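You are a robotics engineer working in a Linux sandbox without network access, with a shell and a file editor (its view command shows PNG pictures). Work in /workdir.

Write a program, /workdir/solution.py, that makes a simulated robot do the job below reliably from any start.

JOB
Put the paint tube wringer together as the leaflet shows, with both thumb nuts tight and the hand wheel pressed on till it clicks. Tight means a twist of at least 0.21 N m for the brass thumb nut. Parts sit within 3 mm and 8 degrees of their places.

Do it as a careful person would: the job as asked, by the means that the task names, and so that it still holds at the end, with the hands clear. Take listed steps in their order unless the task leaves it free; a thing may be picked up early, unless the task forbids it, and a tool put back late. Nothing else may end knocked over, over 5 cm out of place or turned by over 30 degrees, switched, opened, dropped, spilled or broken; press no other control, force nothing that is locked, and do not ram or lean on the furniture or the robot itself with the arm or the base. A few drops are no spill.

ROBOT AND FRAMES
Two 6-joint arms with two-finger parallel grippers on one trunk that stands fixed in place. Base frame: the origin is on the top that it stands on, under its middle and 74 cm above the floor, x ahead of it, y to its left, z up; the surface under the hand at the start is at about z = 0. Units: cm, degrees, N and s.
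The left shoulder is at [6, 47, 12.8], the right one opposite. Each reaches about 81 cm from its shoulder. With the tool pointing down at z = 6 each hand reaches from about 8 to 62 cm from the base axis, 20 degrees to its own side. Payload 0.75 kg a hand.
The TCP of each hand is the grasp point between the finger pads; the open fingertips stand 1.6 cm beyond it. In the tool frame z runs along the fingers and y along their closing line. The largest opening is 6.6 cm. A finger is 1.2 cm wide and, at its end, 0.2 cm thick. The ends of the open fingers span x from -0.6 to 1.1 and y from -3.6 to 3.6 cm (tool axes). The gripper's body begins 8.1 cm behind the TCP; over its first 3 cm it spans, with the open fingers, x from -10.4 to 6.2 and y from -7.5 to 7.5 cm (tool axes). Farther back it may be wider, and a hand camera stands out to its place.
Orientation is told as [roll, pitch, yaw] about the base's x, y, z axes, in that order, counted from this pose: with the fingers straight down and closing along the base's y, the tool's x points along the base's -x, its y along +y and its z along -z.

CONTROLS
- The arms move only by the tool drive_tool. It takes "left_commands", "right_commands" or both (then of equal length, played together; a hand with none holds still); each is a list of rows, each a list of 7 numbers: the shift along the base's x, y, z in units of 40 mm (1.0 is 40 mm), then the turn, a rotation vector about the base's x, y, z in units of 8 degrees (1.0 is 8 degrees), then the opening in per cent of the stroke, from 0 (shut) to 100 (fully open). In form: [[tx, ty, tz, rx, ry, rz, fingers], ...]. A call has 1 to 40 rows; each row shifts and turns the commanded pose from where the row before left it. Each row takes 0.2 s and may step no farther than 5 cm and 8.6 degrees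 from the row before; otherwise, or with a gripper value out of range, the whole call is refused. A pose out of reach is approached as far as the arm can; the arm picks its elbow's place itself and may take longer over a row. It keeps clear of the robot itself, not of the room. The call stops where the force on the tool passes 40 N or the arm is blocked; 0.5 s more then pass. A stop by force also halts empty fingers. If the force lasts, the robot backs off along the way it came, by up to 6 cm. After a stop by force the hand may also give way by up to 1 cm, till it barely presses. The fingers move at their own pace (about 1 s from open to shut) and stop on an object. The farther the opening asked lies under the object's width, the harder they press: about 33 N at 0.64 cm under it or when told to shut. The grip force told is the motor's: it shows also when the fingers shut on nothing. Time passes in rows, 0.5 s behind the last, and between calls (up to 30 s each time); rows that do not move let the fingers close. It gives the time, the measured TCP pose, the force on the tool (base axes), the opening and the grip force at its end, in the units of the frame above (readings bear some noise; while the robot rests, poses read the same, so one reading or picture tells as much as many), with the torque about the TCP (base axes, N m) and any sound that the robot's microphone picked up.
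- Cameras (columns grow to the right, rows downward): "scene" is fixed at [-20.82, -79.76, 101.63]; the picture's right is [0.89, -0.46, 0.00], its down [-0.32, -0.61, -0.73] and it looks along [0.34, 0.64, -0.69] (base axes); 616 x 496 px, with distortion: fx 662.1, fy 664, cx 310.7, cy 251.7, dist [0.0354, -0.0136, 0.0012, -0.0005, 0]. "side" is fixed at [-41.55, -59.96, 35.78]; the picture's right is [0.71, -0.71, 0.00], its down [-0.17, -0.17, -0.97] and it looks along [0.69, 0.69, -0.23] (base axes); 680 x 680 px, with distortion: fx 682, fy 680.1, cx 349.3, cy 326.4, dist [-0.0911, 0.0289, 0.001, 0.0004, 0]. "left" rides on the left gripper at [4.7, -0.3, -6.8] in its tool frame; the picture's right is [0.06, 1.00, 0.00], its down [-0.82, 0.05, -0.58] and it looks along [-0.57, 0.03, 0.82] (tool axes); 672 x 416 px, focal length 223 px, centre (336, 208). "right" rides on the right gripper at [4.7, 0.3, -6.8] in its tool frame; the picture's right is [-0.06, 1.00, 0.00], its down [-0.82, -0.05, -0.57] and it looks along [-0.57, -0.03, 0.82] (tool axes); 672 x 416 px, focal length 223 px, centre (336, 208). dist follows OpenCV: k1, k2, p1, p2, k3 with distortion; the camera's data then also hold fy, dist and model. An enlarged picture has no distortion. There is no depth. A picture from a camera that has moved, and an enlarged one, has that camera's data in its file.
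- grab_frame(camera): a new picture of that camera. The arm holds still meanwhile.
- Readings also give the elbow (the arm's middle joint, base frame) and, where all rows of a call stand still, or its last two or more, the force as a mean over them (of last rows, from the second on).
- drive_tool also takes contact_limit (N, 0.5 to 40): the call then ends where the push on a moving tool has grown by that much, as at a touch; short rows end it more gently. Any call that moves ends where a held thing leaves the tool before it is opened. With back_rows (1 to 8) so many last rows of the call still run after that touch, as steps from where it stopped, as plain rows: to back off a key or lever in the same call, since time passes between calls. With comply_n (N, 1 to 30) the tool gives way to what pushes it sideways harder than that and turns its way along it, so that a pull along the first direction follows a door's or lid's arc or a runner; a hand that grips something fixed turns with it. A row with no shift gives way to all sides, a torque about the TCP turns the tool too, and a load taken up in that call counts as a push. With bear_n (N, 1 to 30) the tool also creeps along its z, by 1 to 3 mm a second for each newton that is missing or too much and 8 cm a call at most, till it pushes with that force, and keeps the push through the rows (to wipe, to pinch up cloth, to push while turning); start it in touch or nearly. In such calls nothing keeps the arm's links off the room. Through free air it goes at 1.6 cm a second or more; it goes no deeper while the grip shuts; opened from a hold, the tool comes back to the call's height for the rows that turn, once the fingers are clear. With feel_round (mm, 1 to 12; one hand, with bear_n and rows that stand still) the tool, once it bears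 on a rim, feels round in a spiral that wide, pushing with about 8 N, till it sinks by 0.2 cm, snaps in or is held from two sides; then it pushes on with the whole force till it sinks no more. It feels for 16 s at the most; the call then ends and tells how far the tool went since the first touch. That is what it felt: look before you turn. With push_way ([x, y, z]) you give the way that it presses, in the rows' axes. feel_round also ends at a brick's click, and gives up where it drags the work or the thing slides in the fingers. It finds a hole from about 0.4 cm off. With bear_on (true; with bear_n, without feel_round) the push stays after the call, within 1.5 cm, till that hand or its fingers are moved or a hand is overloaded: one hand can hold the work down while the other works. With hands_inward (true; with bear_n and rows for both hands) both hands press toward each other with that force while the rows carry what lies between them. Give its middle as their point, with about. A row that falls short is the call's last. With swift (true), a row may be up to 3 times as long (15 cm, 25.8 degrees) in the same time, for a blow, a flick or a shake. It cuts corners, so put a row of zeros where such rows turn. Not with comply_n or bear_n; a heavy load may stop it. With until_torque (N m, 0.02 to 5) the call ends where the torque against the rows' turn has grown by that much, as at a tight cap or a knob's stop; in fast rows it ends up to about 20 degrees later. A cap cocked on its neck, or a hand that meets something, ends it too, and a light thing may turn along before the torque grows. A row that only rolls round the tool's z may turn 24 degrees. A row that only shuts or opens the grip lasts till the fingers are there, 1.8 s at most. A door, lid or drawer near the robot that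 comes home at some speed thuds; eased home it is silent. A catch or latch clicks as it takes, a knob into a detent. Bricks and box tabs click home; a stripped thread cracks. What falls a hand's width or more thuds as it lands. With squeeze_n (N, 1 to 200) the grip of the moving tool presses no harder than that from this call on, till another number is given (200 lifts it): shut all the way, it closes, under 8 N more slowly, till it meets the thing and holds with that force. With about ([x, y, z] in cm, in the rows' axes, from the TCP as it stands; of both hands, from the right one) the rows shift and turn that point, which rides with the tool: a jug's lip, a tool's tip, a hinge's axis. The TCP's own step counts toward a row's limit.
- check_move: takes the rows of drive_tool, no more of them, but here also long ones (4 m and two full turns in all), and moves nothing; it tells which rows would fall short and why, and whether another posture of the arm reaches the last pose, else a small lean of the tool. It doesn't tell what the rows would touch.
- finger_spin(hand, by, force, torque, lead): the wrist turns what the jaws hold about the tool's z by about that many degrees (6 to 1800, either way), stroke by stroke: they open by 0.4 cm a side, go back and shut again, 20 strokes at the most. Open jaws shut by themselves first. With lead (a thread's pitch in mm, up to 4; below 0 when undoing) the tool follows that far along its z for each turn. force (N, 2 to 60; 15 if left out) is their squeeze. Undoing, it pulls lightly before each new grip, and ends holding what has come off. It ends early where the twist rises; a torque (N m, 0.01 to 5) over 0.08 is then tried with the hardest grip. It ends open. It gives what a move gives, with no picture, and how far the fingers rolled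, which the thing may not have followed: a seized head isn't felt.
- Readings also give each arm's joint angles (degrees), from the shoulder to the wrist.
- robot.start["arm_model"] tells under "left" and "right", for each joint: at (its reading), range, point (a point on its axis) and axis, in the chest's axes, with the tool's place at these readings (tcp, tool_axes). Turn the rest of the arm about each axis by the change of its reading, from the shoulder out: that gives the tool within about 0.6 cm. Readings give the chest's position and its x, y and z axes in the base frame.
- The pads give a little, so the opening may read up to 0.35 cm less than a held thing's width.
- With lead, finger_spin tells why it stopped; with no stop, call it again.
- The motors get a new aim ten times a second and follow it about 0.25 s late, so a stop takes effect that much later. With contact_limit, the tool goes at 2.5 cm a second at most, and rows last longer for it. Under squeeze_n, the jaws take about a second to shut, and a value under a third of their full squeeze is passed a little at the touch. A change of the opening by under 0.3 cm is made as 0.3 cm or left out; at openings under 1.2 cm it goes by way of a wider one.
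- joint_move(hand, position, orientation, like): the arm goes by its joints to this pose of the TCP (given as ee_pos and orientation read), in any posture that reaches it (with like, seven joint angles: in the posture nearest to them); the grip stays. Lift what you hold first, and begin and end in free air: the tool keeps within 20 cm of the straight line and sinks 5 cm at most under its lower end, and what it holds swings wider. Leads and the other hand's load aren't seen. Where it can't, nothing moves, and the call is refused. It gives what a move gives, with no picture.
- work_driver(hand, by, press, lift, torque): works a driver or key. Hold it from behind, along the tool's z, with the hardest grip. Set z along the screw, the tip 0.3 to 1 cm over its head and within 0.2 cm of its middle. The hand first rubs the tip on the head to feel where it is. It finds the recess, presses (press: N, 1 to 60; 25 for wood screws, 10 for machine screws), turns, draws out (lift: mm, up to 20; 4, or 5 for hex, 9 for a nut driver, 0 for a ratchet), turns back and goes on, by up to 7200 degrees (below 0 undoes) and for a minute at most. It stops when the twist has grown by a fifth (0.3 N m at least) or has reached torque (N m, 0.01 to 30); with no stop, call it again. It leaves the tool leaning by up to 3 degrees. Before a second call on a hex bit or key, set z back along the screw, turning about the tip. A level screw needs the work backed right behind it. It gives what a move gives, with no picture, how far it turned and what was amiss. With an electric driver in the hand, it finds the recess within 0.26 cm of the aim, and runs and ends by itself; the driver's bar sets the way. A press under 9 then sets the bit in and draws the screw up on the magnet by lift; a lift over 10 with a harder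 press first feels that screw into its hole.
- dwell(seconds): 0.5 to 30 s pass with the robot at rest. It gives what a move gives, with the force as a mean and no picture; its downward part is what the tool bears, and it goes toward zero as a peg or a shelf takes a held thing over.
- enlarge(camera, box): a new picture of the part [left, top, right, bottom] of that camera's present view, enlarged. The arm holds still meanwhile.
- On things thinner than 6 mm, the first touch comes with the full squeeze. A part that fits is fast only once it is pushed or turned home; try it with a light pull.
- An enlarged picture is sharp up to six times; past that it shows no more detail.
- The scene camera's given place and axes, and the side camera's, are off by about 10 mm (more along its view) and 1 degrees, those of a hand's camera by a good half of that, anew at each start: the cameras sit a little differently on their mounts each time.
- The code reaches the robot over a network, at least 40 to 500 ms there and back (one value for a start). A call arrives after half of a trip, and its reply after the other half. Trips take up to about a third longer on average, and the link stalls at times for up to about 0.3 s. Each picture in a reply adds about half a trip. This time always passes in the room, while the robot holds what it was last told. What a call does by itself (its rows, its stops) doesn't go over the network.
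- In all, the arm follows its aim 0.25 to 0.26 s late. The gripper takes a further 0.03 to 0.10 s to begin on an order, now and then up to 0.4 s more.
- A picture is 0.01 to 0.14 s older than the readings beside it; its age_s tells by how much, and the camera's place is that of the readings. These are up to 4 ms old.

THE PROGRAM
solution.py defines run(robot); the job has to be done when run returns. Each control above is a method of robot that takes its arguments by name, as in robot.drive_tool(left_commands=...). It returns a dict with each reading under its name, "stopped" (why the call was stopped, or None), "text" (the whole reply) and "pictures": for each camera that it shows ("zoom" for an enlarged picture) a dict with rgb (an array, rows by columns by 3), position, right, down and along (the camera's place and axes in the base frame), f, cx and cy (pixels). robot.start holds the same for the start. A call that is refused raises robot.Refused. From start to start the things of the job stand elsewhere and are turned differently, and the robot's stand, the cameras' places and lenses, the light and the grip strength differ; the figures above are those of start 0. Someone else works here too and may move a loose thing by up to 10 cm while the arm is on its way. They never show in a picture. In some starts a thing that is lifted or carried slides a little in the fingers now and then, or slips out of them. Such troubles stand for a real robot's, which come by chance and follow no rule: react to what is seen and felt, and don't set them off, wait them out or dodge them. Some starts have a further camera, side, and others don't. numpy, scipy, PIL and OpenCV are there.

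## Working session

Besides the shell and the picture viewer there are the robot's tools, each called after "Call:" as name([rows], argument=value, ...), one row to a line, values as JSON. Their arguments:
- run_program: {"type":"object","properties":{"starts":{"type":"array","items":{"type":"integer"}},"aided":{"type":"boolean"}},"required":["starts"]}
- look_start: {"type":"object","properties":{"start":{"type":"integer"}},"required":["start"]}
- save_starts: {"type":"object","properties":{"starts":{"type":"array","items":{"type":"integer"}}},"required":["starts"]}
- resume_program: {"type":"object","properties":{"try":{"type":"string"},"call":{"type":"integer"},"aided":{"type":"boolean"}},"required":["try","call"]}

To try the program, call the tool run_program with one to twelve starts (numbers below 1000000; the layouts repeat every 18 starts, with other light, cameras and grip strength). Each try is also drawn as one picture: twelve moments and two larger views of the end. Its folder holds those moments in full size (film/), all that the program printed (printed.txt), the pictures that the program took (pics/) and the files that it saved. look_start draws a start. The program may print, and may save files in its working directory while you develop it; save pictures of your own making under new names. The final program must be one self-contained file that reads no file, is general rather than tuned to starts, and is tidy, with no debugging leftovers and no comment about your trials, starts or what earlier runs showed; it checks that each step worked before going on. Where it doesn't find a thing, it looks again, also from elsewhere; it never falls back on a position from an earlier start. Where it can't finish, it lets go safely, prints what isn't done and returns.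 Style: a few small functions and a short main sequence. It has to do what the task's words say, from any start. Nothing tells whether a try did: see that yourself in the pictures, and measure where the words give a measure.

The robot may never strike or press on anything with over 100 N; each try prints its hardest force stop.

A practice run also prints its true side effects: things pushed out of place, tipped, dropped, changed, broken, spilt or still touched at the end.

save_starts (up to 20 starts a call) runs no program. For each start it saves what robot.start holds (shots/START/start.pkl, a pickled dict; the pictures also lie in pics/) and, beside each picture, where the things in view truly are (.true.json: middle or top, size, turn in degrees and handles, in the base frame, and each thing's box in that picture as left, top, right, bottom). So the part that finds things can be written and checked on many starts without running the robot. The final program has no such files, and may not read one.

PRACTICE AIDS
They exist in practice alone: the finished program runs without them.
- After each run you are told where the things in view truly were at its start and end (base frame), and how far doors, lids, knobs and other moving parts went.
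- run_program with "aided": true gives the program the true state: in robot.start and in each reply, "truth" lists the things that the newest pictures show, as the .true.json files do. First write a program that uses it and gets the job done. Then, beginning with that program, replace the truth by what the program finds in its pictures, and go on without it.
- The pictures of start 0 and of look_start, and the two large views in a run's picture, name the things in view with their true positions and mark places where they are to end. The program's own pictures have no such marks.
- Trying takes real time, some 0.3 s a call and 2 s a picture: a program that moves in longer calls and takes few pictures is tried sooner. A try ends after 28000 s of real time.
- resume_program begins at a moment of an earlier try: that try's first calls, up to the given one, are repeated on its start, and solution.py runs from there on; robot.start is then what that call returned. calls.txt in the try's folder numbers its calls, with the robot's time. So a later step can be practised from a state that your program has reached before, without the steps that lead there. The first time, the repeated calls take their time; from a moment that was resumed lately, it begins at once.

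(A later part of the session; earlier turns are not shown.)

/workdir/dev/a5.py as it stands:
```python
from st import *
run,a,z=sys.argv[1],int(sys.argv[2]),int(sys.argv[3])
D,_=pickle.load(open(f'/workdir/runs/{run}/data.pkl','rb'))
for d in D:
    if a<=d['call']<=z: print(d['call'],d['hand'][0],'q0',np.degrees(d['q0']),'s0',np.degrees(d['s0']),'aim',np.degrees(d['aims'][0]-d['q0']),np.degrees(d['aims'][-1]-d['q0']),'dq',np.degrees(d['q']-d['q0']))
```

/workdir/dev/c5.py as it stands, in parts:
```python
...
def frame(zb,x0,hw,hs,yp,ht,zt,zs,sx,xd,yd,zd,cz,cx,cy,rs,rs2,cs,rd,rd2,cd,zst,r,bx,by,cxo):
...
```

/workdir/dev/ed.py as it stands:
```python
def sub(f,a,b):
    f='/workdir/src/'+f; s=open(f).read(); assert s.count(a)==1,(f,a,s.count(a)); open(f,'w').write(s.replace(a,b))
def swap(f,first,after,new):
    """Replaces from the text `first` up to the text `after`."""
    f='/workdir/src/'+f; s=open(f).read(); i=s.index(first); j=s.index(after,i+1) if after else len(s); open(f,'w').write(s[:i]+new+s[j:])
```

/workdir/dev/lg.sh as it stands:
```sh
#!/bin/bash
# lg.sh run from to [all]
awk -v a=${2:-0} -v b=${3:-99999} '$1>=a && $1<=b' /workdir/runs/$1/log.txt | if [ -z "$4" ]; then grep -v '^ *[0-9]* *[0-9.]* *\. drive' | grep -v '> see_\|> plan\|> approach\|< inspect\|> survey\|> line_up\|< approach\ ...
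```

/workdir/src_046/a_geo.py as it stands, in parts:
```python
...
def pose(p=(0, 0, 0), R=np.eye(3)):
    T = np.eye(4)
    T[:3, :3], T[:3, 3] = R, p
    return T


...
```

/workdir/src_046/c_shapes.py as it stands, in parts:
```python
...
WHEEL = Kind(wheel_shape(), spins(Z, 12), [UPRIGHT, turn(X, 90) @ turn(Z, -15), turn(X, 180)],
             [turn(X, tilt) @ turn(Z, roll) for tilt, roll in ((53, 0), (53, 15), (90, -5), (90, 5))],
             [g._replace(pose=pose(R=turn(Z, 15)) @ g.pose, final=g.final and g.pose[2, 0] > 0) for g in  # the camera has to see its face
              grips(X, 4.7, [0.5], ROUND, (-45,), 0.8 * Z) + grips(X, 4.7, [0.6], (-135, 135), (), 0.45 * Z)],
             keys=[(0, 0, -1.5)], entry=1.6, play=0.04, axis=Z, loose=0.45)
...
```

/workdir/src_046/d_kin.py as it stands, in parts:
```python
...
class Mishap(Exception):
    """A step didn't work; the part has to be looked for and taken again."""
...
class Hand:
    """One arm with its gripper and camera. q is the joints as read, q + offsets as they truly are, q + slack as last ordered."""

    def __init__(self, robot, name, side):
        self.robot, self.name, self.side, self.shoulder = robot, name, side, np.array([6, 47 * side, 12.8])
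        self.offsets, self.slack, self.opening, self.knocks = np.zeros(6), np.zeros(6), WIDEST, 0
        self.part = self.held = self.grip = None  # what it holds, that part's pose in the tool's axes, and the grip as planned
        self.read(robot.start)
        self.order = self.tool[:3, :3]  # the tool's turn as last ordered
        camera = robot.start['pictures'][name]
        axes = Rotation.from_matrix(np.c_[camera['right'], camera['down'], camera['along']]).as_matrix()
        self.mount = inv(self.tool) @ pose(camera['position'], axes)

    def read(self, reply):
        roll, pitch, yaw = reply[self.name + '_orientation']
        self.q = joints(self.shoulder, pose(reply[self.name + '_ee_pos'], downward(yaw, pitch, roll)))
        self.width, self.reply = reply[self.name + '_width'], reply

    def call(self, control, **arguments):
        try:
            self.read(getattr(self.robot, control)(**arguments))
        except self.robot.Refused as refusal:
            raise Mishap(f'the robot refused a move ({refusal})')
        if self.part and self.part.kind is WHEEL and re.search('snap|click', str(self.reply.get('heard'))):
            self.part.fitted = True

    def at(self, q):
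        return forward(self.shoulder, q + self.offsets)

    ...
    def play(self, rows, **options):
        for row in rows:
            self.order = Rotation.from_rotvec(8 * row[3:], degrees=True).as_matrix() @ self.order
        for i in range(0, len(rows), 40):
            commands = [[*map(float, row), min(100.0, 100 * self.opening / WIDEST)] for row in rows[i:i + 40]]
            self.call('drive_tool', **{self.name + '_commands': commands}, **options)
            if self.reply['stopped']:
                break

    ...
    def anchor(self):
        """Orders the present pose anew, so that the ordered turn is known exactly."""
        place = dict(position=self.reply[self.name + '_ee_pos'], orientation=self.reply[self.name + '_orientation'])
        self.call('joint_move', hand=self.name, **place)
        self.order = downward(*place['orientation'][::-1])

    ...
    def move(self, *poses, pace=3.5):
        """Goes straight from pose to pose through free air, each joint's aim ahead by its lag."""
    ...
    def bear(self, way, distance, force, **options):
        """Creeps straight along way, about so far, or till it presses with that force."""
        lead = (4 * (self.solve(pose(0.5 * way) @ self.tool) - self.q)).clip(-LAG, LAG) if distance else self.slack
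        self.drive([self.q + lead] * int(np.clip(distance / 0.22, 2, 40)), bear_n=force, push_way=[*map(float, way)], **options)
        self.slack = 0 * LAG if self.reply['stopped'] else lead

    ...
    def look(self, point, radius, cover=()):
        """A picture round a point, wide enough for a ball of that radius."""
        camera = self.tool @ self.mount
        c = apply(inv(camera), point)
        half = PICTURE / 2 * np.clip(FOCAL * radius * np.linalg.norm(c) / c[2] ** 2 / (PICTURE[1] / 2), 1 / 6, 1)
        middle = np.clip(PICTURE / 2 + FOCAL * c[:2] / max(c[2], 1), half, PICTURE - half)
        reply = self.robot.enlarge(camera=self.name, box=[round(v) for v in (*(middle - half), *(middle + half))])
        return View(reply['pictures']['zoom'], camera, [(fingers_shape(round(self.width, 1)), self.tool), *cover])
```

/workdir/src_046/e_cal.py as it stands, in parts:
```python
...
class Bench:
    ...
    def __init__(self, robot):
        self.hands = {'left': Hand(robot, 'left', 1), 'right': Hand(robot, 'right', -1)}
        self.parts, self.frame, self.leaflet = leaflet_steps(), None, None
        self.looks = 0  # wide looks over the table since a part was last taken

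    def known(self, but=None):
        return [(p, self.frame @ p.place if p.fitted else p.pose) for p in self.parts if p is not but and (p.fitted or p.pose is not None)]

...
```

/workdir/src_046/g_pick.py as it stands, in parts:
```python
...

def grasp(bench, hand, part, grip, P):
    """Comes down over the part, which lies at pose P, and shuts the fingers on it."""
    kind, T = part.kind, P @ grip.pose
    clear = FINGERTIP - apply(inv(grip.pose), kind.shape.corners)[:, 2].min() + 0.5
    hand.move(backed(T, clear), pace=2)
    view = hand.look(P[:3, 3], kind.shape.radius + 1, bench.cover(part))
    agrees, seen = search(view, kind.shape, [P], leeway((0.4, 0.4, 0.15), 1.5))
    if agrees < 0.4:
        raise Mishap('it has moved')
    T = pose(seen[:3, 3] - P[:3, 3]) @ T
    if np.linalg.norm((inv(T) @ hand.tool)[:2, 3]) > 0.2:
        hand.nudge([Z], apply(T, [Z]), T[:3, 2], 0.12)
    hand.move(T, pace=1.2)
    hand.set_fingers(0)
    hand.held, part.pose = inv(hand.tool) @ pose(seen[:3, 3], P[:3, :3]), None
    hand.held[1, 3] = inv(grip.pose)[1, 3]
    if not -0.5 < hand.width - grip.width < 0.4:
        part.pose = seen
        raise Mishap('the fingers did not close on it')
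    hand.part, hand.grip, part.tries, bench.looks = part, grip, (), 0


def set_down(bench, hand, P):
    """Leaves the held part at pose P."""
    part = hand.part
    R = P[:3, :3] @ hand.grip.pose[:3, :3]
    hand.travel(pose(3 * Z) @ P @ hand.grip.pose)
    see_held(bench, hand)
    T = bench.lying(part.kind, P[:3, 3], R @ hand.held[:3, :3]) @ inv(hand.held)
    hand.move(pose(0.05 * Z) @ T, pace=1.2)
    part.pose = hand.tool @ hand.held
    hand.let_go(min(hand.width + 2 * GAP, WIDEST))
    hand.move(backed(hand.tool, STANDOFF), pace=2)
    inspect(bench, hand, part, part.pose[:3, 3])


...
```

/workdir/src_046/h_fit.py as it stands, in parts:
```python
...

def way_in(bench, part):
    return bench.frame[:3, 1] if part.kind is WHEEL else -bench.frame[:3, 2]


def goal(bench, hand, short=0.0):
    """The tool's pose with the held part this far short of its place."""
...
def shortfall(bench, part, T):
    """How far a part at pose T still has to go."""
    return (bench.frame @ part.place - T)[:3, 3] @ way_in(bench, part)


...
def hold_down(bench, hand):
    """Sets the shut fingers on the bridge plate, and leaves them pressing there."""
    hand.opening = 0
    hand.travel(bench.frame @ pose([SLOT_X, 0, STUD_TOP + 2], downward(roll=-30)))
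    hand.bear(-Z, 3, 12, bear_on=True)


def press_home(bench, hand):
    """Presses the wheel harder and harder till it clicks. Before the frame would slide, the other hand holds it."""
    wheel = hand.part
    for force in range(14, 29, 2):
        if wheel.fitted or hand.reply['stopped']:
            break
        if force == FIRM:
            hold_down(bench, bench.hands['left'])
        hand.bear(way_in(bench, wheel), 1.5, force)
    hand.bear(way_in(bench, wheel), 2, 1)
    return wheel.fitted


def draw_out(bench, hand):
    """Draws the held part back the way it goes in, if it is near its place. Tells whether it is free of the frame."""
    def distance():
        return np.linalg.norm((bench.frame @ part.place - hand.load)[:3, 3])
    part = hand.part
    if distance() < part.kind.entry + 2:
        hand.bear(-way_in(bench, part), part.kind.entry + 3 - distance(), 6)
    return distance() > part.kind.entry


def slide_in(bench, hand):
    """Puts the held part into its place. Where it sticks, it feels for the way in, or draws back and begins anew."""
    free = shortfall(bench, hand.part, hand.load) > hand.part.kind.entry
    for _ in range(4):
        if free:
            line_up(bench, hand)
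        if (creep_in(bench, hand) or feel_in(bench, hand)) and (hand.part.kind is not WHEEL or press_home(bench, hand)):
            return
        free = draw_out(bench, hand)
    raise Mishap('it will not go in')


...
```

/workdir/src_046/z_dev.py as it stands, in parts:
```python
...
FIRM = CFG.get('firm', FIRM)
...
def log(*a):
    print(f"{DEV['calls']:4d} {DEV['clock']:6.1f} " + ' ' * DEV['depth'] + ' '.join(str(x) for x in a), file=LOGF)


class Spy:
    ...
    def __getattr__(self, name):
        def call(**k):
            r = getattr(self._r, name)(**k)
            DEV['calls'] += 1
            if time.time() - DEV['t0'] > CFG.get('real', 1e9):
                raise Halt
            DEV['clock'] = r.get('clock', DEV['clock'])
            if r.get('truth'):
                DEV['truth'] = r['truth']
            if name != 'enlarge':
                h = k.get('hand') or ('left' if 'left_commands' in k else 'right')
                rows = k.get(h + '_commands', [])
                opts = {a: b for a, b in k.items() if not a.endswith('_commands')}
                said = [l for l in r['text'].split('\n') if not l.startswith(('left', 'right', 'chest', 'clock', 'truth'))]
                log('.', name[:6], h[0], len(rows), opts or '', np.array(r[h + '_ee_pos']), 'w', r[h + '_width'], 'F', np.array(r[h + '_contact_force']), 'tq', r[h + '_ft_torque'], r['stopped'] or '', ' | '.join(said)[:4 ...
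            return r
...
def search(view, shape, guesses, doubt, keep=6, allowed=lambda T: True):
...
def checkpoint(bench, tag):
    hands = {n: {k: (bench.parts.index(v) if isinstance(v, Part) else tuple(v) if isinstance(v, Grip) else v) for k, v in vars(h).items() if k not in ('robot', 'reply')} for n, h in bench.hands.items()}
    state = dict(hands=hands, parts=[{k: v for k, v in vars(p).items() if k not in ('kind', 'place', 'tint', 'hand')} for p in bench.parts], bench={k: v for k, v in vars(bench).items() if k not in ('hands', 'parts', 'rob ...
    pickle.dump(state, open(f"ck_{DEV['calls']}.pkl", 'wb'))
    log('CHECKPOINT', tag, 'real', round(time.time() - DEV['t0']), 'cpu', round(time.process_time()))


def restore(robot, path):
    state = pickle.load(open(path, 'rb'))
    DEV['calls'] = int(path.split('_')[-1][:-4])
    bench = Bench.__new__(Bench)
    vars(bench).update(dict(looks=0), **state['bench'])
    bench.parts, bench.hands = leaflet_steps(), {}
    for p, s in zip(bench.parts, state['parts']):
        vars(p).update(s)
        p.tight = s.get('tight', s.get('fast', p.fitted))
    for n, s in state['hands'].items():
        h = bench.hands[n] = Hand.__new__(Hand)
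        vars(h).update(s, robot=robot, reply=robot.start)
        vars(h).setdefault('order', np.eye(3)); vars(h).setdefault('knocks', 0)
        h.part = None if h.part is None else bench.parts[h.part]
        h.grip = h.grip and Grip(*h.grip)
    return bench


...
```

```bash
cd /workdir && grep -n 'heard' runs/047_start{116,108,122}/log.txt | sed "s/'push_way': \[[^]]*\]//; s/  */ /g" | cut -c1-200; grep -c . runs/047_start116/calls.txt; dev/lg.sh 047_start116 570 584 all | sed "s/'push_way': \[[^]]*\]//" | grep -v 'see_\|nudge' | cut -c1-260;  dev/lg.sh 047_start122 616 680 | cut -c1-190
```

```text
runs/047_start116/log.txt:1214: 586 1503.6 . drive_ l 25 [25.35 4.67 13.6 ] w 0.0 F [ 0.7 -2. 5.3] tq [0.19, 0.09, -0.09] heard: snap
runs/047_start108/log.txt:1176: 565 1525.2 . drive_ l 13 {'bear_n': 12, , 'bear_on': True} [30.88 10.8 12.99] w 0.0 F [ 0.7 2.2 17.2] tq [0.16, 0.15, -0.15] heard: snap
runs/047_start108/log.txt:1393: 659 1746.8 . drive_ r 8 [32.9 -0.67 6.56] w 4.59 F [ 3.7 9.1 -5.5] tq [0.07, -0.08, -0.1] heard: pop | stops so far: 10, the hardest at 40 N
runs/047_start108/log.txt:1424: 672 1784.2 . drive_ r 6 {'bear_n': 14, } [32.81 0.69 6.58] w 4.59 F [ -6.6 -18.9 6.1] tq [-0.03, -0.02, 0.1] heard: snap | stops so far: 10, the hardest at 40 N
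runs/047_start122/log.txt:1182: 554 1319.3 . drive_ l 13 {'bear_n': 12, , 'bear_on': True} [31.01 9.6 12.47] w 0.0 F [-1.7 3.2 17.3] tq [0.2, 0.41, -0.16] heard: snap
893
 570 1464.2 . drive_ r 25 [ 26.8 -10.15 6.21] w 4.65 F [2.2 1. 3.7] tq [0.05, 0.15, 0.21] 
 570 1464.2 CHECKPOINT holding hand wheel real 3772 cpu 479
 570 1464.2 > slide_in right
 571 1465.8 . drive_ r 4 [26.89 -8.75 6.71] w 4.65 F [-5.1 -7.5 0.6] tq [0.08, 0.19, 0.16] 
 572 1465.8 see WHEEL 0.71 [26.13 -6.82 5.78] rot [89.5 9. -7.1] #208
 573 1465.8 see FRAME 0.67 [23.03 4.9 0.05] rot [-0.6 1.7 3.5] #209
 573 1465.8 see BRIDGED 0.70 [23.1 5. 0.06] rot [0.1 1.8 2.2] #210
 574 1469.6 . drive_ r 5 [26.36 -6.21 6.65] w 4.65 F [-4.9 -7.5 0.1] tq [-0.01, -0.04, -0.11] 
 575 1469.6 see WHEEL 0.70 [25.5 -4.31 5.74] rot [90.6 12.2 -8.1] #211
 576 1469.6 see FRAME 0.71 [23.04 4.9 0.01] rot [-0.6 1.6 3.3] #212
 576 1469.6 see BRIDGED 0.70 [23.03 5.13 0.02] rot [-0.6 1.5 3.1] #213
 577 1473.1 . drive_ r 3 [26.57 -6.07 6.84] w 4.65 F [ 3.2 3.5 -2. ] tq [0.1, 0.2, 0.07] 
 578 1474.5 . drive_ r 3 [26.56 -6.2 6.72] w 4.65 F [ 3.9 4.9 -0.9] tq [0.01, 0.11, 0.23] 
 578 1474.5 > creep_in right
 579 1479.2 . drive_ r 19 {'bear_n': 5, } [26.64 -5.52 6.57] w 4.62 F [ -7.5 -14.7 3.7] tq [0.12, 0.04, 0.12] 
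 579 1479.2 bear 5 [ 0.14 -2.18 -0.01] [ 2.1 0.1 -1. ] -> [ 0.2 -1.5 -0.17] [ 1.8 0.1 -0.5] F [-5.87, -12.52, 3.33] HEARD 
 580 1483.0 . drive_ r 15 {'bear_n': 5, } [26.64 -5.49 6.56] w 4.62 F [ -4.3 -10.1 4.5] tq [0.03, -0.01, 0.12] 
 580 1483.0 bear 5 [ 0.2 -1.5 -0.17] [ 1.8 0.1 -0.5] -> [ 0.2 -1.47 -0.18] [ 1.8 0.1 -0.3] F [-5.63, -13.01, 4.22] HEARD 
 580 1483.0 < creep_in False cpu 0.0
 581 1488.2 . drive_ r 2 {'bear_n': 9, , 'feel_round': 4} [26.53 -4.43 6.51] w 4.62 F [-1.5 0.2 1.2] tq [-0.18, -0.15, -0.17] stopped in row 2 (r
 581 1488.2 bear 9 {'feel_round': 4} [ 0.2 -1.47 -0.18] [ 1.8 0.1 -0.3] -> [ 0.09 -0.4 -0.23] [ 1.2 0.1 -0.5] F [-6.62, -15.61, 3.22] it sank and bears again, or is held from two sides; the com HEARD 
 581 1488.2 > creep_in right
 582 1491.0 . drive_ r 10 {'bear_n': 5, } [26.55 -4.35 6.54] w 4.62 F [ -8.6 -17.8 8.3] tq [0.01, -0.02, 0.02] 
 582 1491.0 bear 5 [ 0.09 -0.4 -0.23] [ 1.2 0.1 -0.5] -> [ 0.1 -0.32 -0.2 ] [ 1.2 0.1 -0.1] F [-7.14, -15.0, 8.64] HEARD 
 582 1491.0 < creep_in True cpu 0.0
 582 1491.0 > press_home right
 583 1493.1 . drive_ r 6 {'bear_n': 14, } [26.55 -4.3 6.54] w 4.62 F [-10.2 -23.1 10.2] tq [-0.05, -0.08, 0.02] 
 583 1493.1 bear 14 [ 0.1 -0.32 -0.2 ] [ 1.2 0.1 -0.1] -> [ 0.1 -0.27 -0.21] [ 1. 0.1 -0.1] F [-10.29, -22.78, 10.53] HEARD 
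 584 1495.1 . drive_ r 6 {'bear_n': 16, } [26.58 -4.26 6.54] w 4.62 F [ -7.7 -18.6 11.2] tq [-0.14, -0.11, 0.07] 
 584 1495.1 bear 16 [ 0.1 -0.27 -0.21] [ 1. 0.1 -0.1] -> [ 0.13 -0.23 -0.21] [1. 0.1 0.1] F [-10.28, -24.0, 11.65] HEARD 
 616 1462.2 bear 6 [ 0.85 0.76 -0.08] [-2.8 -0.5 3. ] -> [ 0.71 0.54 -0.07] [-2.1 -0.3 2.4] F [7.62, 16.66, -4.87] HEARD 
 616 1462.2 > creep_in right
 617 1464.3 bear 5 [ 0.71 0.54 -0.07] [-2.1 -0.3 2.4] -> [ 0.83 0.72 -0.08] [-2.7 -0.4 3.1] F [-7.08, -13.46, 6.15] HEARD 
 617 1464.3 < creep_in True cpu 0.0
 617 1464.3 > press_home right
 618 1466.1 bear 14 [ 0.83 0.72 -0.08] [-2.7 -0.4 3.1] -> [ 1.02 0.9 -0.11] [-3.4 -0.6 3.7] F [-10.19, -25.05, 8.74] HEARD 
 619 1467.4 bear 16 [ 1.02 0.9 -0.11] [-3.4 -0.6 3.7] -> [ 1.07 0.97 -0.1 ] [-3.5 -0.6 4. ] F [-14.03, -31.59, 9.06] the force on the tool passed its limit at 40 N (the reading HEARD 
 620 1469.8 bear 1 [ 1.07 0.97 -0.1 ] [-3.5 -0.6 4. ] -> [ 1.08 0.97 -0.1 ] [-3.6 -0.6 4. ] F [-6.59, -10.46, 3.33] HEARD 
 620 1469.8 < press_home False cpu 0.0
 621 1473.3 bear 6 [ 1.08 0.97 -0.1 ] [-3.6 -0.6 4. ] -> [ 0.92 0.74 -0.07] [-3.1 -0.5 3.3] F [7.53, 16.39, -4.55] HEARD 
 621 1473.3 ! slide_in it will not go in
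 621 1473.3 CHECKPOINT mishap hand wheel real 3989 cpu 416
 621 1473.3 > recover hand wheel
 624 1479.8 bear 6 [ 0.92 0.74 -0.07] [-3.1 -0.5 3.3] -> [ 0.84 0.6 -0.08] [-2.9 -0.5 3.1] F [7.23, 17.07, -5.7] HEARD 
 628 1493.3 > check right hand wheel grip(w4.7 z[ 0.18 -0.68 -0.71] p[-0.2 0.75 1.58] True)
 629 1493.3 see FRAME 0.47 [29.66 11.22 0.02] rot [ 0.3 -0.7 13.6] #229
 629 1493.3 see BRIDGED 0.70 [29.66 11.21 0.04] rot [ 0.1 -0.7 13.5] #230
 629 1493.3 < see_frame None cpu 2.0
 630 1493.3 see WHEEL 0.31 [33.11 4.57 5.89] rot [86.6 24.5 -6.3] #231
 630 1493.3 < check False cpu 2.9
 630 1493.3 < recover None cpu 3.0
 630 1493.3 CHECKPOINT before hand wheel real 4031 cpu 419
 630 1493.3 > fetch hand wheel
 633 1502.4 > inspect left hand wheel [27.7 13.03 4.02]
 634 1502.4 see WHEEL 0.23 [28.07 13.37 3.63] rot [ 48.4 42.1 115.3] #232 up [0.3 0.74 0.61] no [0. 0. 0. 0. 0. 0.23 0. 0. ]
 634 1502.4 > inspect left hand wheel [46.45 20.9 2.13]
 635 1502.4 see WHEEL 0.21 [45.4 20.67 1.82] rot [40.4 20.6 36.6] #233 up [-0.09 0.7 0.71] no [0. 0. 0. 0.16 0.21 0.19 0. 0. ]
 637 1516.6 > inspect right hand wheel [33.38 5.92 3.24]
 638 1516.6 see WHEEL 0.60 [33.17 3.19 5.62] rot [ 14.2 -120.5 -120.2] #234 up [-0. 1. -0.] OK [0.25 0.28 0.24 0.3 0.3 0.31 0.6 0.6 ]
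 638 1516.6 < survey None cpu 22.4
 638 1516.6 < plan (right,grip(w4.7 z[ 0.25 -0.93 0.26] p[-0.28 1.03 0.52] False),[33.17 3.19 5.62],[14. -4. 2.32]) cpu 0.6
 639 1533.2 > inspect right hand wheel [33.17 3.19 5.62]
 640 1533.2 see WHEEL 0.56 [33.5 2.99 5.86] rot [ 13.8 -120.5 -119.9] #235 up [ 0. 1. -0.] OK [0.05 0.12 0. 0.56 0.06 0.12 0.13 0.16 0.19 0.58]
 640 1533.2 > grasp right hand wheel grip(w4.7 z[ 0.25 -0.93 0.26] p[-0.28 1.03 0.52] False) [33.5 2.99 5.86]
 642 1539.7 see WHEEL 0.57 [33.51 3.02 5.86] rot [-45. 110.2 117.2] #236
 646 1544.7 see WHEEL 0.59 [32.74 2.93 7.52] rot [-41.9 119. 111.7] #237
 646 1544.7 < see_held 0.12 cpu 0.3
 646 1544.7 > set_down right [14. -4. 2.32]
 647 1547.4 ! set_down the arm was stopped: stopped in row 9 (right hand): the force on the tool passed its limit at 40 N (the readings are from after the stop); the commanded pose is now th
 647 1547.4 ! fetch the arm was stopped: stopped in row 9 (right hand): the force on the tool passed its limit at 40 N (the readings are from after the stop); the commanded pose is now the m
 647 1547.4 CHECKPOINT mishap hand wheel real 4123 cpu 448
 647 1547.4 > recover hand wheel
 649 1549.4 > put_aside right
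 650 1551.8 ! put_aside the arm was stopped: stopped in row 8 (right hand): the force on the tool passed its limit at 40 N (the readings are from after the stop); the commanded pose is now t
 650 1551.8 ! recover the arm was stopped: stopped in row 8 (right hand): the force on the tool passed its limit at 40 N (the readings are from after the stop); the commanded pose is now the
 650 1551.8 CHECKPOINT holding hand wheel real 4135 cpu 448
 650 1551.8 > slide_in right
 651 1557.4 ! slide_in it left the fingers
 651 1557.4 CHECKPOINT mishap hand wheel real 4143 cpu 448
 651 1557.4 > recover hand wheel
 656 1571.9 > check right hand wheel grip(w4.7 z[ 0.18 -0.68 -0.71] p[-0.2 0.75 1.58] True)
 657 1571.9 see FRAME 0.43 [30.09 10.97 0.2 ] rot [-0.2 -0.4 18.2] #238
 657 1571.9 see BRIDGED 0.27 [29.84 11.76 0.02] rot [-1.5 -0.1 10.2] #239
 658 1571.9 see FRAME 0.44 [25.51 10.16 -0.64] rot [-0.6 -0.6 14.5] #240
 658 1571.9 see BRIDGED 0.56 [24.95 5.72 0.01] rot [ -0.2 -0.5 -18.5] #241
 658 1571.9 < see_frame None cpu 6.1
 659 1571.9 see WHEEL 0.47 [24.1 -1.14 5.85] rot [ 90.6 -3.3 -31.5] #242
 659 1571.9 < check False cpu 6.8
 659 1571.9 < recover None cpu 6.8
 659 1571.9 CHECKPOINT before hand wheel real 4174 cpu 455
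 659 1571.9 > fetch hand wheel
 662 1585.1 > inspect left hand wheel [22.88 9.69 3.3 ]
 663 1585.1 see WHEEL 0.31 [22.73 10.27 4.03] rot [-1. -5.8 21.8] #243 up [ 0.1 -0.04 0.99] no [0.26 0.23 0. 0.31 0.24 0.22 0.28 0.27]
 665 1602.9 > inspect right hand wheel [22.62 2.01 3.6 ]
 666 1602.9 see WHEEL 0.32 [23.07 -0.1 4.26] rot [ 86.4 -9.2 -11.6] #244 up [-0.02 1. 0.06] no [0.16 0.2 0.21 0. 0.3 0.22 0.32 0.28]
 666 1602.9 > inspect right hand wheel [23.14 0.33 3.14]
 667 1602.9 see WHEEL 0.57 [22.86 -2.51 5.71] rot [ 17.7 115.1 113.4] #245 up [-0.06 1. -0. ] OK [0.22 0.28 0.22 0.25 0.25 0.27 0.57 0.57]
 667 1602.9 < survey None cpu 31.6
 667 1602.9 < plan (right,grip(w4.7 z[ 0.25 -0.93 0.26] p[-0.28 1.03 0.52] False),[22.86 -2.51 5.71],[10. 10. 2.32]) cpu 0.7
 668 1625.1 > inspect right hand wheel [22.86 -2.51 5.71]
 669 1625.1 see WHEEL 0.54 [23.07 -2.52 5.81] rot [ 17.8 114.5 113.3] #246 up [-0.07 1. 0. ] OK [0.06 0.22 0.1 0.54 0.07 0.24 0.16 0.16 0.17 0.54]
 669 1625.1 > grasp right hand wheel grip(w4.7 z[ 0.25 -0.93 0.26] p[-0.28 1.03 0.52] False) [23.07 -2.52 5.81]
 671 1631.5 see WHEEL 0.55 [23.09 -2.54 5.79] rot [ 18. 114.5 113.6] #247
 672 1633.2 nudge [-0.09 -0.26 -0.08] -> [-0.02 0.03 0.01] 1 calls
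 676 1637.7 see WHEEL 0.62 [23.08 -2.68 7.3 ] rot [ 20.3 120.9 109.7] #248
 676 1637.7 < see_held 0.09 cpu 0.3
 676 1637.7 > set_down right [10. 10. 2.32]
 677 1639.6 ! set_down the arm was stopped: stopped in row 5 (right hand): the arm was blocked; the commanded pose is now the measured one
 677 1639.6 ! fetch the arm was stopped: stopped in row 5 (right hand): the arm was blocked; the commanded pose is now the measured one
 677 1639.6 CHECKPOINT mishap hand wheel real 4287 cpu 493
 677 1639.6 > recover hand wheel
 679 1641.6 > put_aside right
 680 1645.4 ! put_aside the arm was stopped: stopped in row 15 (right hand): the force on the tool passed its limit at 45 N (the readings are from after the stop); the commanded pose is now 
 680 1645.4 ! recover the arm was stopped: stopped in row 15 (right hand): the force on the tool passed its limit at 45 N (the readings are from after the stop); the commanded pose is now th
```

```bash
cd /workdir/dev && cat > /tmp/e3.py <<'E'
from ed import *
swap('d_kin.py', '    def call(self', '    def at(self', '''    def call(self, control, **arguments):
        try:
            reply = getattr(self.robot, control)(**arguments)
        except self.robot.Refused as refusal:
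            raise Mishap(f'the robot refused a call ({refusal})')
        self.listen(str(reply.get('heard')))
        return reply

''')
sub('d_kin.py', "def __init__(self, robot, name, side):\n        self.robot, self.name, self.side, self.shoulder = robot, name, side, np.array([6, 47 * side, 12.8])",
    "def __init__(self, robot, listen, name, side):\n        self.robot, self.listen, self.name, self.side, self.shoulder = robot, listen, name, side, np.array([6, 47 * side, 12.8])")
sub('d_kin.py', "self.call('drive_tool', **{self.name + '_commands': commands}, **options)", "self.read(self.call('drive_tool', **{self.name + '_commands': commands}, **options))")
sub('d_kin.py', "self.call('joint_move', hand=self.name, **place)", "self.read(self.call('joint_move', hand=self.name, **place))")
sub('d_kin.py', "reply = self.robot.enlarge(camera=self.name, box=", "reply = self.call('enlarge', camera=self.name, box=")
sub('e_cal.py', "Hand(robot, 'left', 1), 'right': Hand(robot, 'right', -1)}", "Hand(robot, self.listen, 'left', 1), 'right': Hand(robot, self.listen, 'right', -1)}")
sub('e_cal.py', "    def known(self, but=None):", '''    def listen(self, sounds):
        """Notes the wheel's click. It may come late, during any call of either hand."""
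        held = self.hands['right'].part
        if held and held.kind is WHEEL and re.search('snap|click', sounds):
            held.fitted = True

    def known(self, but=None):''')
swap('h_fit.py', 'def press_home', 'def slide_in', '''def press_home(bench, hand):
    """Presses the wheel harder and harder till it clicks; before the frame would slide, the other hand holds that.
    If nothing is heard, a light pull tells whether the wheel is fast."""
    wheel, way = hand.part, way_in(bench, hand.part)
    for force in range(14, 27, 2):
        if force == FIRM and not wheel.fitted:
            hold_down(bench, bench.hands['left'])
        if wheel.fitted or hand.reply['stopped']:
            break
        hand.bear(way, 1.5, force)
    hand.bear(way, 2, 1)
    if not wheel.fitted:
        hand.bear(-way, 3, 6)
        wheel.fitted |= shortfall(bench, wheel, hand.load) < WHEEL.loose + 0.2
        hand.bear(-way, 2, 1)
    return wheel.fitted


''')
sub('g_pick.py', "def set_down(bench, hand, P):", '''def draw_out(bench, hand):
    """Draws the held part back the way it goes in, if it is near its place. Tells whether it is free of the frame."""
    part, start = hand.part, hand.tool
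    if np.linalg.norm((bench.frame @ part.place - hand.load)[:3, 3]) > part.kind.entry + 2:
        return True
    hand.bear(-way_in(bench, part), part.kind.entry + 2, 6)
    return np.linalg.norm((hand.tool - start)[:3, 3]) > part.kind.entry


def set_down(bench, hand, P):''')
sub('g_pick.py', "        grasp(bench, hand, part, grip, P)\n        hand.move(pose(4 * Z)", "        grasp(bench, hand, part, grip, P)\n        if not draw_out(bench, hand):\n            raise Mishap('it sticks in the frame')\n        hand.move(pose(4 * Z)")
sub('h_fit.py', '''def way_in(bench, part):
    return bench.frame[:3, 1] if part.kind is WHEEL else -bench.frame[:3, 2]


''', '')
sub('g_pick.py', "def draw_out(bench, hand):", '''def way_in(bench, part):
    return bench.frame[:3, 1] if part.kind is WHEEL else -bench.frame[:3, 2]


def draw_out(bench, hand):''')
sub('z_dev.py', "if k not in ('robot', 'reply')} for n, h", "if k not in ('robot', 'reply', 'listen')} for n, h")
sub('z_dev.py', "vars(h).update(s, robot=robot, reply=robot.start)", "vars(h).update(s, robot=robot, reply=robot.start, listen=bench.listen)")
sub('z_dev.py', "            if name != 'enlarge':", "            if r.get('heard'):\n                log('HEARD', name, r['heard'])\n            if name != 'enlarge':")
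E
PYTHONPATH=. python3 /tmp/e3.py; cd ..; grep -n ' ! \|mishap' runs/047_*/log.txt | grep -v 'wheel\|start122.* 6[0-9][0-9] \|slide_in it will' | sed 's/  */ /g; s/runs.047_start//; s/.log.txt//' | cut -c1-140; dev/lg.sh 047_start100 0 400 | grep -A8 'check left red' | cut -c1-150
```

```text
100:186: 84 420.6 ! grasp it has moved
100:187: 84 420.6 ! fetch it has moved
100:188: 84 420.6 CHECKPOINT mishap white spacer block real 1808 cpu 295
108:240: 121 581.9 ! grasp it has moved
108:241: 121 581.9 ! fetch it has moved
108:242: 121 581.9 CHECKPOINT mishap white spacer block real 2147 cpu 394
108:647: 292 966.0 ! slide_in it left the fingers
108:648: 292 966.0 CHECKPOINT mishap bridge plate real 2917 cpu 501
108:1368: 649 1720.9 ! put_aside the arm was stopped: stopped in row 5 (right hand): the arm was blocked; the commanded pose is now the meas
108:1369: 649 1720.9 ! recover the arm was stopped: stopped in row 5 (right hand): the arm was blocked; the commanded pose is now the measur
122:587: 249 737.8 CHECKPOINT mishap bridge plate real 2552 cpu 345
99:183: 84 412.9 CHECKPOINT mishap white spacer block real 1763 cpu 275
99:187: 85 420.5 ! put_aside the left arm fell short
99:188: 85 420.5 ! recover the left arm fell short
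99:656: 274 842.5 CHECKPOINT mishap thumb nut real 2749 cpu 359
 202 710.0 > check left red pressure block grip(w1.75 z[ 0.26 0. -0.97] p[-0.31 0. 1.16] True)
 203 710.0 see FRAME 0.80 [29.48 8.61 -0.04] rot [-0.3 0. 0.2] #106
 203 710.0 see BRIDGED 0.59 [29.48 8.61 -0.03] rot [-0.3 0.1 0.2] #107
 204 710.0 see BLOCK 0.79 [31.41 4.23 9.56] rot [ 0. 0.8 -0.2] #108
 204 710.0 < check True cpu 2.7
 204 710.0 CHECKPOINT before red pressure block real 2476 cpu 390
 204 710.0 > fetch red pressure block
 204 710.0 < plan (right,grip(w2.1 z[ 0. 0. -1.] p[0. 0. 1.2] False),[ 14.21 -27.69 0.92],[12. 4. 0.7]) cpu 0.6
 206 724.4 > inspect right red pressure block [ 14.21 -27.69 0.92]
--
 240 789.7 > check left red pressure block grip(w1.75 z[ 0. 0. -1.] p[0. 0. 1.2] True)
 241 789.7 see FRAME 0.79 [29.46 8.63 0.01] rot [-0.3 0. 0.2] #123
 241 789.7 see BRIDGED 0.58 [29.46 8.63 0.03] rot [-0.2 0.3 -0. ] #124
 242 789.7 see BLOCK 0.84 [31.39 13.19 9.63] rot [ 0.5 -0.6 0.5] #125
 242 789.7 < check True cpu 2.0
 242 789.7 CHECKPOINT before bridge plate real 2642 cpu 403
 242 789.7 > fetch bridge plate
 242 789.7 < plan (left,grip(w4.6 z[ 0. 0. -1.] p[0. 0. 1.2] True),[39.99 28.85 1.44],None) cpu 0.1
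 243 798.5 > inspect left bridge plate [39.99 28.85 1.44]
```

```bash
cd /workdir && dev/lg.sh 047_start99 76 100 all | grep -v '> see_\|< see_' | sed "s/'push_way': \[[^]]*\]//" | cut -c1-210 | head -50; echo; dev/lg.sh 047_start99 264 285 | cut -c1-190;  echo; dev/lg.sh 047_start122 240 258 | cut -c1-190
```

```text
 76 396.5 < inspect True cpu 3.1
 76 396.5 see BLOCK 0.78 [29.92 -9.36 1.49] rot [-0.3 -0.2 0.5] #44 up [ 0. -0. 1.] OK [0.78 0.34 0.54 0.78]
 76 396.5 < approach (left,grip(w1.75 z[-0.5 0. -0.87] p[0.6 0. 1.04] True),[29.92 -9.36 1.49],None) cpu 3.3
 76 396.5 > grasp left white spacer block grip(w1.75 z[-0.5 0. -0.87] p[0.6 0. 1.04] True) [29.92 -9.36 1.49]
 77 401.7 . drive_ l 5 [29.14 -8.78 3.78] w 2.73 F [ 5.1 -21. -0.9] tq [0.27, 0.13, 0.11] 
 78 401.7 see BLOCK 0.83 [29.91 -9.47 1.46] rot [ 0.1 -0.1 -179.6] #45
 79 403.6 . drive_ l 3 [28.97 -9.06 3.88] w 2.73 F [ 2.7 -13.4 0.3] tq [-0.03, -0.05, -0.02] 
 79 403.6 nudge [-0.09 -0.37 -0.05] -> [-0. -0.08 -0. ] 1 calls
 80 405.1 . drive_ l 4 [29.76 -9.2 3.05] w 2.73 F [-3. 11.7 1.3] tq [0.25, 0.14, 0.19] 
 81 406.2 . drive_ l 1 {'squeeze_n': 200} [29.8 -9.35 2.99] w 1.61 F [-5.9 20.9 0.1] tq [-0.27, 0.02, -0.07] 
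 82 407.8 . drive_ l 4 [29.79 -9.23 6.69] w 1.61 F [-1.5 2.2 -5.3] tq [-0.22, -0.1, -0.1] 
 83 407.8 see BLOCK 0.75 [29.93 -9.55 5.13] rot [ 0.3 0.9 -179.3] #46
 83 407.8 < fetch None cpu 4.0
 84 412.9 . drive_ l 36 [29.26 0.14 21.94] w 1.61 F [-1.9 4.7 0.1] tq [-0.23, -0.19, -0.02] 
 84 412.9 CHECKPOINT mishap white spacer block real 1763 cpu 275
 84 412.9 > recover white spacer block
 84 412.9 > put_aside left
 85 420.5 . drive_ l 30 [11.31 0.29 9.9 ] w 1.61 F [ 0.9 -2.5 4.7] tq [0.32, 0.03, -0.06] 
 85 420.5 ! put_aside the left arm fell short
 85 420.5 ! recover the left arm fell short
 85 420.5 CHECKPOINT holding white spacer block real 1783 cpu 276
 85 420.5 > slide_in left
 85 420.5 > creep_in left
 86 422.1 . drive_ l 26 {'bear_n': 5, } [10.38 -0.53 10.05] w 1.61 F [-3.1 9.1 0.3] tq [-0.13, -0.19, 0.09] 
 86 422.1 bear 5 [-20.25 -5.09 1.48] [-29.5 26.7 -20.7] -> [-21.37 -5.83 1.63] [-28.7 25.4 -49.1] F None HEARD 
 86 422.1 < creep_in False cpu 0.0
 87 434.8 . drive_ l 2 {'bear_n': 9, , 'feel_round': 4} [10.38 -0.76 10.05] w 1.61 F [-0.9 4.2 2.5] tq [0.01, -0.06, -0.01] 
 87 434.8 bear 9 {'feel_round': 4} [-21.37 -5.83 1.63] [-28.7 25.4 -49.1] -> [-21.37 -6.06 1.63] [-28.8 25.6 -49.2] F [-1.65, 5.06, 1.06] HEARD 
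 87 434.8 > creep_in left
 88 435.9 . drive_ l 16 {'bear_n': 5, } [10.39 -0.85 9.94] w 1.61 F [-0.1 3.6 2.6] tq [0.17, 0.13, -0.18] 
 88 435.9 bear 5 [-21.37 -6.06 1.63] [-28.8 25.6 -49.2] -> [-21.36 -6.16 1.52] [-28.9 25.4 -49. ] F None HEARD 
 88 435.9 < creep_in False cpu 0.0
 89 443.9 . drive_ l 36 [31.82 4.3 15.42] w 1.61 F [-12. 12.2 -4.5] tq [-0.19, -0.19, 0.11] 
 90 443.9 see BLOCK 0.74 [31.06 4.11 13.74] rot [ 2.9 1.6 -1.6] #47
 91 443.9 see FRAME 0.80 [28.89 8.89 -0.06] rot [ 0.4 -0.1 0.3] #48
 91 443.9 see BRIDGED 0.57 [28.86 8.85 -0.16] rot [-0. 1.6 0.3] #49
 92 448.5 . drive_ l 5 [31.58 4.62 13.27] w 1.61 F [ 14.8 -18.2 3.2] tq [0.16, 0.23, -0.08] 
 93 448.5 see BLOCK 0.72 [30.88 4.36 11.59] rot [0.8 0.5 0. ] #50
 94 448.5 see FRAME 0.80 [28.92 8.88 -0.06] rot [ 0.3 -0. 0.1] #51
 94 448.5 see BRIDGED 0.64 [28.93 8.87 -0.03] rot [ 0.5 -0.1 -0. ] #52
 94 448.5 nudge [ 0. -0.05 -0. 0. -0.05 -0. ] -> [ 0. -0.05 -0. 0. -0.05 -0. ] 0 calls
 94 448.5 > creep_in left
 95 457.4 . drive_ l 29 {'bear_n': 5, } [31.5 4.69 8.73] w 1.61 F [ 10.9 -12.3 9.6] tq [0.29, 0.16, -0.11] 
 95 457.4 bear 5 [0. 0.02 4.57] [ 0.4 0.5 -0.1] -> [-0.06 0.07 0.03] [-0.7 0. 0.1] F [12.79, -14.27, 5.79] HEARD 
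 95 457.4 < creep_in True cpu 0.0
 95 457.4 < slide_in None cpu 4.0
 96 459.8 . drive_ l 1 {'squeeze_n': 200} [31.5 4.69 8.74] w 2.2 F [ 1.5 -1.1 0.2] tq [0.04, 0.15, -0.03] 
 97 462.0 . drive_ l 7 [34.16 5.18 13.54] w 2.2 F [-15.1 15.7 -4.9] tq [-0.18, -0.27, 0.09] 
 97 462.0 > check left white spacer block grip(w1.75 z[-0.5 0. -0.87] p[0.6 0. 1.04] True)
 98 462.0 see FRAME 0.81 [28.89 8.89 -0.07] rot [ 0.4 -0. 0.3] #53

 264 824.8 bear 5 [ 0.25 -0.54 0.85] [-1.7 -1. 0. ] -> [ 0.23 -0.54 0.82] [-2. -1.2 0. ] F [1.2, -2.62, 10.79] HEARD 
 265 824.8 see NUT 0.66 [32.79 3.95 12.96] rot [ 9.1 0.5 -0.5] #135
 265 824.8 < see_held 0.25 cpu 0.2
 266 824.8 see FRAME 0.31 [29.03 8.74 0.1 ] rot [ 0.7 1.2 -0.1] #136
 266 824.8 see BRIDGED 0.71 [28.91 8.74 -0.07] rot [-0.5 0.6 0.3] #137
 266 824.8 < creep_in False cpu 0.9
 267 833.5 bear 9 {'feel_round': 4} [ 0.28 -0.41 1.03] [ 9.6 -0.1 -0.1] -> [ 0.1 -0.79 0.46] [ 8.9 -0.4 -0.1] F [1.43, -3.74, 11.93] it sank and bears again, or is held from two sides; the c
 267 833.5 > creep_in left
 268 836.5 bear 5 [ 0.1 -0.79 0.46] [ 8.9 -0.4 -0.1] -> [ 0.01 -0.93 0.26] [ 8.5 -0.3 -0.1] F [3.74, -7.34, 10.19] HEARD 
 269 836.5 see NUT 0.29 [32.32 3.05 11.69] rot [ 1.5 0.5 -1.4] #138
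 269 836.5 see NUT 0.30 [32.34 2.94 11.68] rot [12.7 -0.2 -1.7] #139
 269 836.5 see NUT 0.49 [32.35 3.48 12.42] rot [50.6 1.1 2.2] #140
 269 836.5 < see_held 0.71 cpu 1.3
 270 836.5 see FRAME 0.29 [28.86 8.67 -0.18] rot [ 1.4 2.6 -0.8] #141
 270 836.5 see BRIDGED 0.71 [28.84 8.76 -0.01] rot [ 0.8 0.9 -0.1] #142
 270 836.5 < creep_in True cpu 2.1
 270 836.5 < slide_in None cpu 6.2
 272 842.5 > check left thumb nut grip(w2.77 z[ 0. 0. -1.] p[0. 0. 1.25] True)
 273 842.5 see FRAME 0.40 [28.83 8.84 -0.09] rot [0.2 2.5 1. ] #143
 273 842.5 see BRIDGED 0.76 [28.86 8.76 -0.11] rot [-0.5 0.7 0.5] #144
 274 842.5 see NUT 0.18 [32.43 4.52 11.8 ] rot [-0.9 -0.7 0.7] #145
 274 842.5 < check False cpu 1.2
 274 842.5 CHECKPOINT mishap thumb nut real 2749 cpu 359
 274 842.5 > recover thumb nut
 279 850.3 > check left thumb nut grip(w2.77 z[ 0. 0. -1.] p[0. 0. 1.25] True)
 280 850.3 see FRAME 0.49 [28.89 8.77 -0.18] rot [-0.6 0.9 0.4] #146
 280 850.3 see BRIDGED 0.79 [28.91 8.78 -0.13] rot [-0.5 0.7 0.4] #147
 281 850.3 see NUT 0.16 [32.45 4.5 11.79] rot [-1.7 0.3 0.4] #148
 281 850.3 < check False cpu 1.2
 282 859.8 > check left thumb nut grip(w2.77 z[ 0. 0. -1.] p[0. 0. 1.25] True)
 283 859.8 see FRAME 0.51 [29.04 8.83 -0.1 ] rot [0.4 0. 0.2] #149
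 283 859.8 see BRIDGED 0.73 [29.03 8.8 -0.08] rot [-0.4 0.2 0.4] #150
 284 859.8 see NUT 0.19 [32.49 4.12 11.76] rot [-0.9 0.7 -0. ] #151
 284 859.8 < check False cpu 1.7
 284 859.8 < recover None cpu 3.0
 284 859.8 CHECKPOINT before thumb nut real 2783 cpu 362
 284 859.8 > fetch thumb nut

 241 710.1 < check True cpu 3.4
 241 710.1 CHECKPOINT holding bridge plate real 2462 cpu 343
 241 710.1 > slide_in left
 241 710.1 > creep_in left
 242 713.2 bear 5 [-0.22 -0.1 0.84] [-8.7 0.3 -2.3] -> [-0.17 -0.17 0.53] [-9. 0.1 -1.8] F [2.6, -3.34, 9.1] HEARD 
 243 716.0 bear 5 [-0.17 -0.17 0.53] [-9. 0.1 -1.8] -> [-0.17 -0.17 0.38] [-9.1 0.1 -1.6] F [2.7, -3.43, 9.12] HEARD 
 243 716.0 < creep_in False cpu 0.0
 244 732.8 bear 9 {'feel_round': 4} [-0.17 -0.17 0.38] [-9.1 0.1 -1.6] -> [-0.06 -0.3 -0.27] [-9.1 2.1 0.1] F [-0.32, 3.34, 12.43] HEARD 
 244 732.8 > creep_in left
 245 734.8 bear 5 [-0.06 -0.3 -0.27] [-9.1 2.1 0.1] -> [-0.05 -0.31 -0.28] [-8.9 2.3 0.1] F [-16.84, 16.93, 10.7] HEARD 
 245 734.8 < creep_in True cpu 0.0
 247 737.8 > check left bridge plate grip(w4.6 z[ 0. 0. -1.] p[0. 0. 1.2] True)
 248 737.8 see FRAME 0.35 [28.46 8.84 0.11] rot [ 0.1 -0.2 1.2] #128
 248 737.8 see BRIDGED 0.49 [28.45 8.83 0.06] rot [ 0.1 -0.2 1.1] #129
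 249 737.8 see PLATE 0.49 [30.62 8.8 10.96] rot [-1.4 5.2 -2.5] #130
 249 737.8 < check False cpu 2.0
 249 737.8 CHECKPOINT mishap bridge plate real 2552 cpu 345
 249 737.8 > recover bridge plate
 254 746.0 > check left bridge plate grip(w4.6 z[ 0. 0. -1.] p[0. 0. 0.7] True)
 255 746.0 see FRAME 0.41 [28.52 8.74 0.06] rot [-0.3 -0.3 1.2] #131
 255 746.0 see BRIDGED 0.49 [28.53 8.73 0.1 ] rot [-0.5 -0.3 1.1] #132
 256 746.0 see PLATE 0.35 [30.58 8.92 11.73] rot [ 4.1 6.4 -0.6] #133
 256 746.0 < check False cpu 2.2
 257 755.9 > check left bridge plate grip(w4.6 z[ 0. 0. -1.] p[0. 0. 0.7] True)
 258 755.9 see FRAME 0.46 [28.39 8.84 0.03] rot [0.2 0.2 1.1] #134
 258 755.9 see BRIDGED 0.55 [28.39 8.84 0.03] rot [0.3 0.3 1.1] #135
```

```bash
cd /workdir && python3 dev/a5.py 047_start99 74 92 | cut -c1-260; sed -n '84,86p' runs/047_start99/calls.txt | cut -c1-300;  grep -n '^ *8[456] ' runs/047_start99/log.txt | grep drive | cut -c1-400
```

```text
75 l q0 [-55.74 -60.74  73.24  -2.07  74.27  32.07] s0 [ 0.19 -1.12 -0.55  0.21  0.31 -0.2 ] aim [ 0.19 -2.16 -4.91  0.24  5.7  -0.35] [-23.6   36.33 -47.62  31.5   10.89  64.48] dq [-23.27  36.8  -49.51  29.84  12.74  67.04]
77 l q0 [-79.01 -23.94  23.73  27.77  87.01  99.11] s0 [-0.19  1.12 -0.55 -0.21 -0.31 -0.2 ] aim [ 0.79 -1.    3.75  0.89 -3.67 -1.9 ] [ 2.09 -1.36  8.61  2.22 -9.76 -4.87] dq [ 2.32 -0.44  8.8   1.98 -9.99 -4.86]
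79 l q0 [-76.68 -24.37  32.53  29.75  77.02  94.25] s0 [ 0.19 -0.93  0.55  0.21 -0.31 -0.2 ] aim [-0.33  0.    0.    0.   -1.11  0.  ] [-0.08  0.    0.    0.   -0.41  0.  ] dq [-0.22 -0.02 -0.12  0.05 -0.43 -0.05]
80 l q0 [-76.9  -24.39  32.42  29.8   76.59  94.2 ] s0 [ 0.11  0.02  0.12 -0.05  0.22  0.02] aim [ 0.51  2.02 -1.12  0.16 -0.6   0.35] [ 0.82  2.95 -1.77  0.29 -0.86  0.51] dq [ 0.72  1.11 -0.51  0.11 -1.23  0.05]
82 l q0 [-76.17 -22.82  31.13  29.86  75.52  94.43] s0 [ 0.19  1.12 -0.55  0.21 -0.31  0.2 ] aim [ 0.13 -2.02 -2.64 -0.52  2.9   1.71] [ 0.19 -2.55 -5.45 -0.88  5.79  3.42] dq [ 0.04 -0.79 -5.65 -0.77  6.31  3.63]
84 l q0 [-76.14 -23.61  25.48  29.09  81.84  98.06] s0 [ 0.19 -1.12 -0.55 -0.21  0.31  0.2 ] aim [-0.04 -4.88  1.87 -0.19  2.46  1.35] [  26.44   -6.86   -3.66  -54.77   36.47 -159.12] dq [ 10.17  -5.43 -24.58 -21.87  38.79 -66.09]
85 l q0 [-65.97 -29.04   0.9    7.22 120.62  31.97] s0 [ 16.28  -1.43  20.91 -32.9   -2.32 -93.03] aim [  0.13 -11.68  20.84  -0.77  -9.96  -1.56] [-13.16 -26.1   83.62  -7.83 -58.53 -16.9 ] dq [-14.55 -41.65 100.33 -23.04 -93.91  89.09]
86 l q0 [-80.52 -70.69 101.23 -15.83  26.72 121.06] s0 [   1.39   15.55  -16.71   15.22   35.38 -105.99] aim [-0.01  1.12  0.55 -0.21 -0.31  0.2 ] [-0.01  1.12  0.55 -0.21 -0.31  0.2 ] dq [  3.98   1.66   0.03 -27.79   2.81  53.93]
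87 l q0 [-76.55 -69.03 101.26 -43.61  29.52 174.99] s0 [-0.01  1.12  0.55 -0.21 -0.31  0.2 ] aim [-0.01  1.12  0.55 -0.21 -0.31  0.2 ] [-0.01  1.12  0.55 -0.21 -0.31  0.2 ] dq [ 0.05  0.4  -0.49 -0.38  0.21  0.35]
88 l q0 [-76.5  -68.63 100.76 -44.    29.74 175.34] s0 [-0.01  1.12  0.55 -0.21 -0.31  0.2 ] aim [-0.01  1.12  0.55 -0.21 -0.31 -0.2 ] [-0.01  1.12  0.55 -0.21 -0.31 -0.2 ] dq [-0.14  0.17  0.01  0.02 -0.47 -0.23]
89 l q0 [-76.64 -68.45 100.77 -43.97  29.27 175.11] s0 [-0.01  1.12  0.55 -0.21 -0.31 -0.2 ] aim [ 1.66  1.37 -1.44 -0.54  2.88 -7.31] [  26.95   36.96  -75.08   19.1    86.22 -234.78] dq [  26.38   44.89  -91.15   16.73   96.34 -238.67]
92 l q0 [-50.26 -23.56   9.62 -27.25 125.61 -63.56] s0 [ 0.19  1.12 -0.55  0.21  0.31 -0.2 ] aim [ 0.37 -6.51 12.11  1.66 -6.97  3.26] [  0.51 -10.61  21.92   2.85 -14.39   5.84] dq [  0.34  -8.81  20.46   2.61 -13.28   5.58]
84 412.9 s drive_tool
85 420.5 s drive_tool
86 422.1 s drive_tool
182:  84  412.9 . drive_ l 36  [29.26  0.14 21.94] w 1.61 F [-1.9  4.7  0.1] tq [-0.23, -0.19, -0.02]  
186:  85  420.5   . drive_ l 30  [11.31  0.29  9.9 ] w 1.61 F [ 0.9 -2.5  4.7] tq [0.32, 0.03, -0.06]  
192:  86  422.1   . drive_ l 26 {'bear_n': 5, 'push_way': [-0.004244443604480156, -0.0008743588693290052, -0.9999906100534421]} [10.38 -0.53 10.05] w 1.61 F [-3.1  9.1  0.3] tq [-0.13, -0.19, 0.09]  
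```

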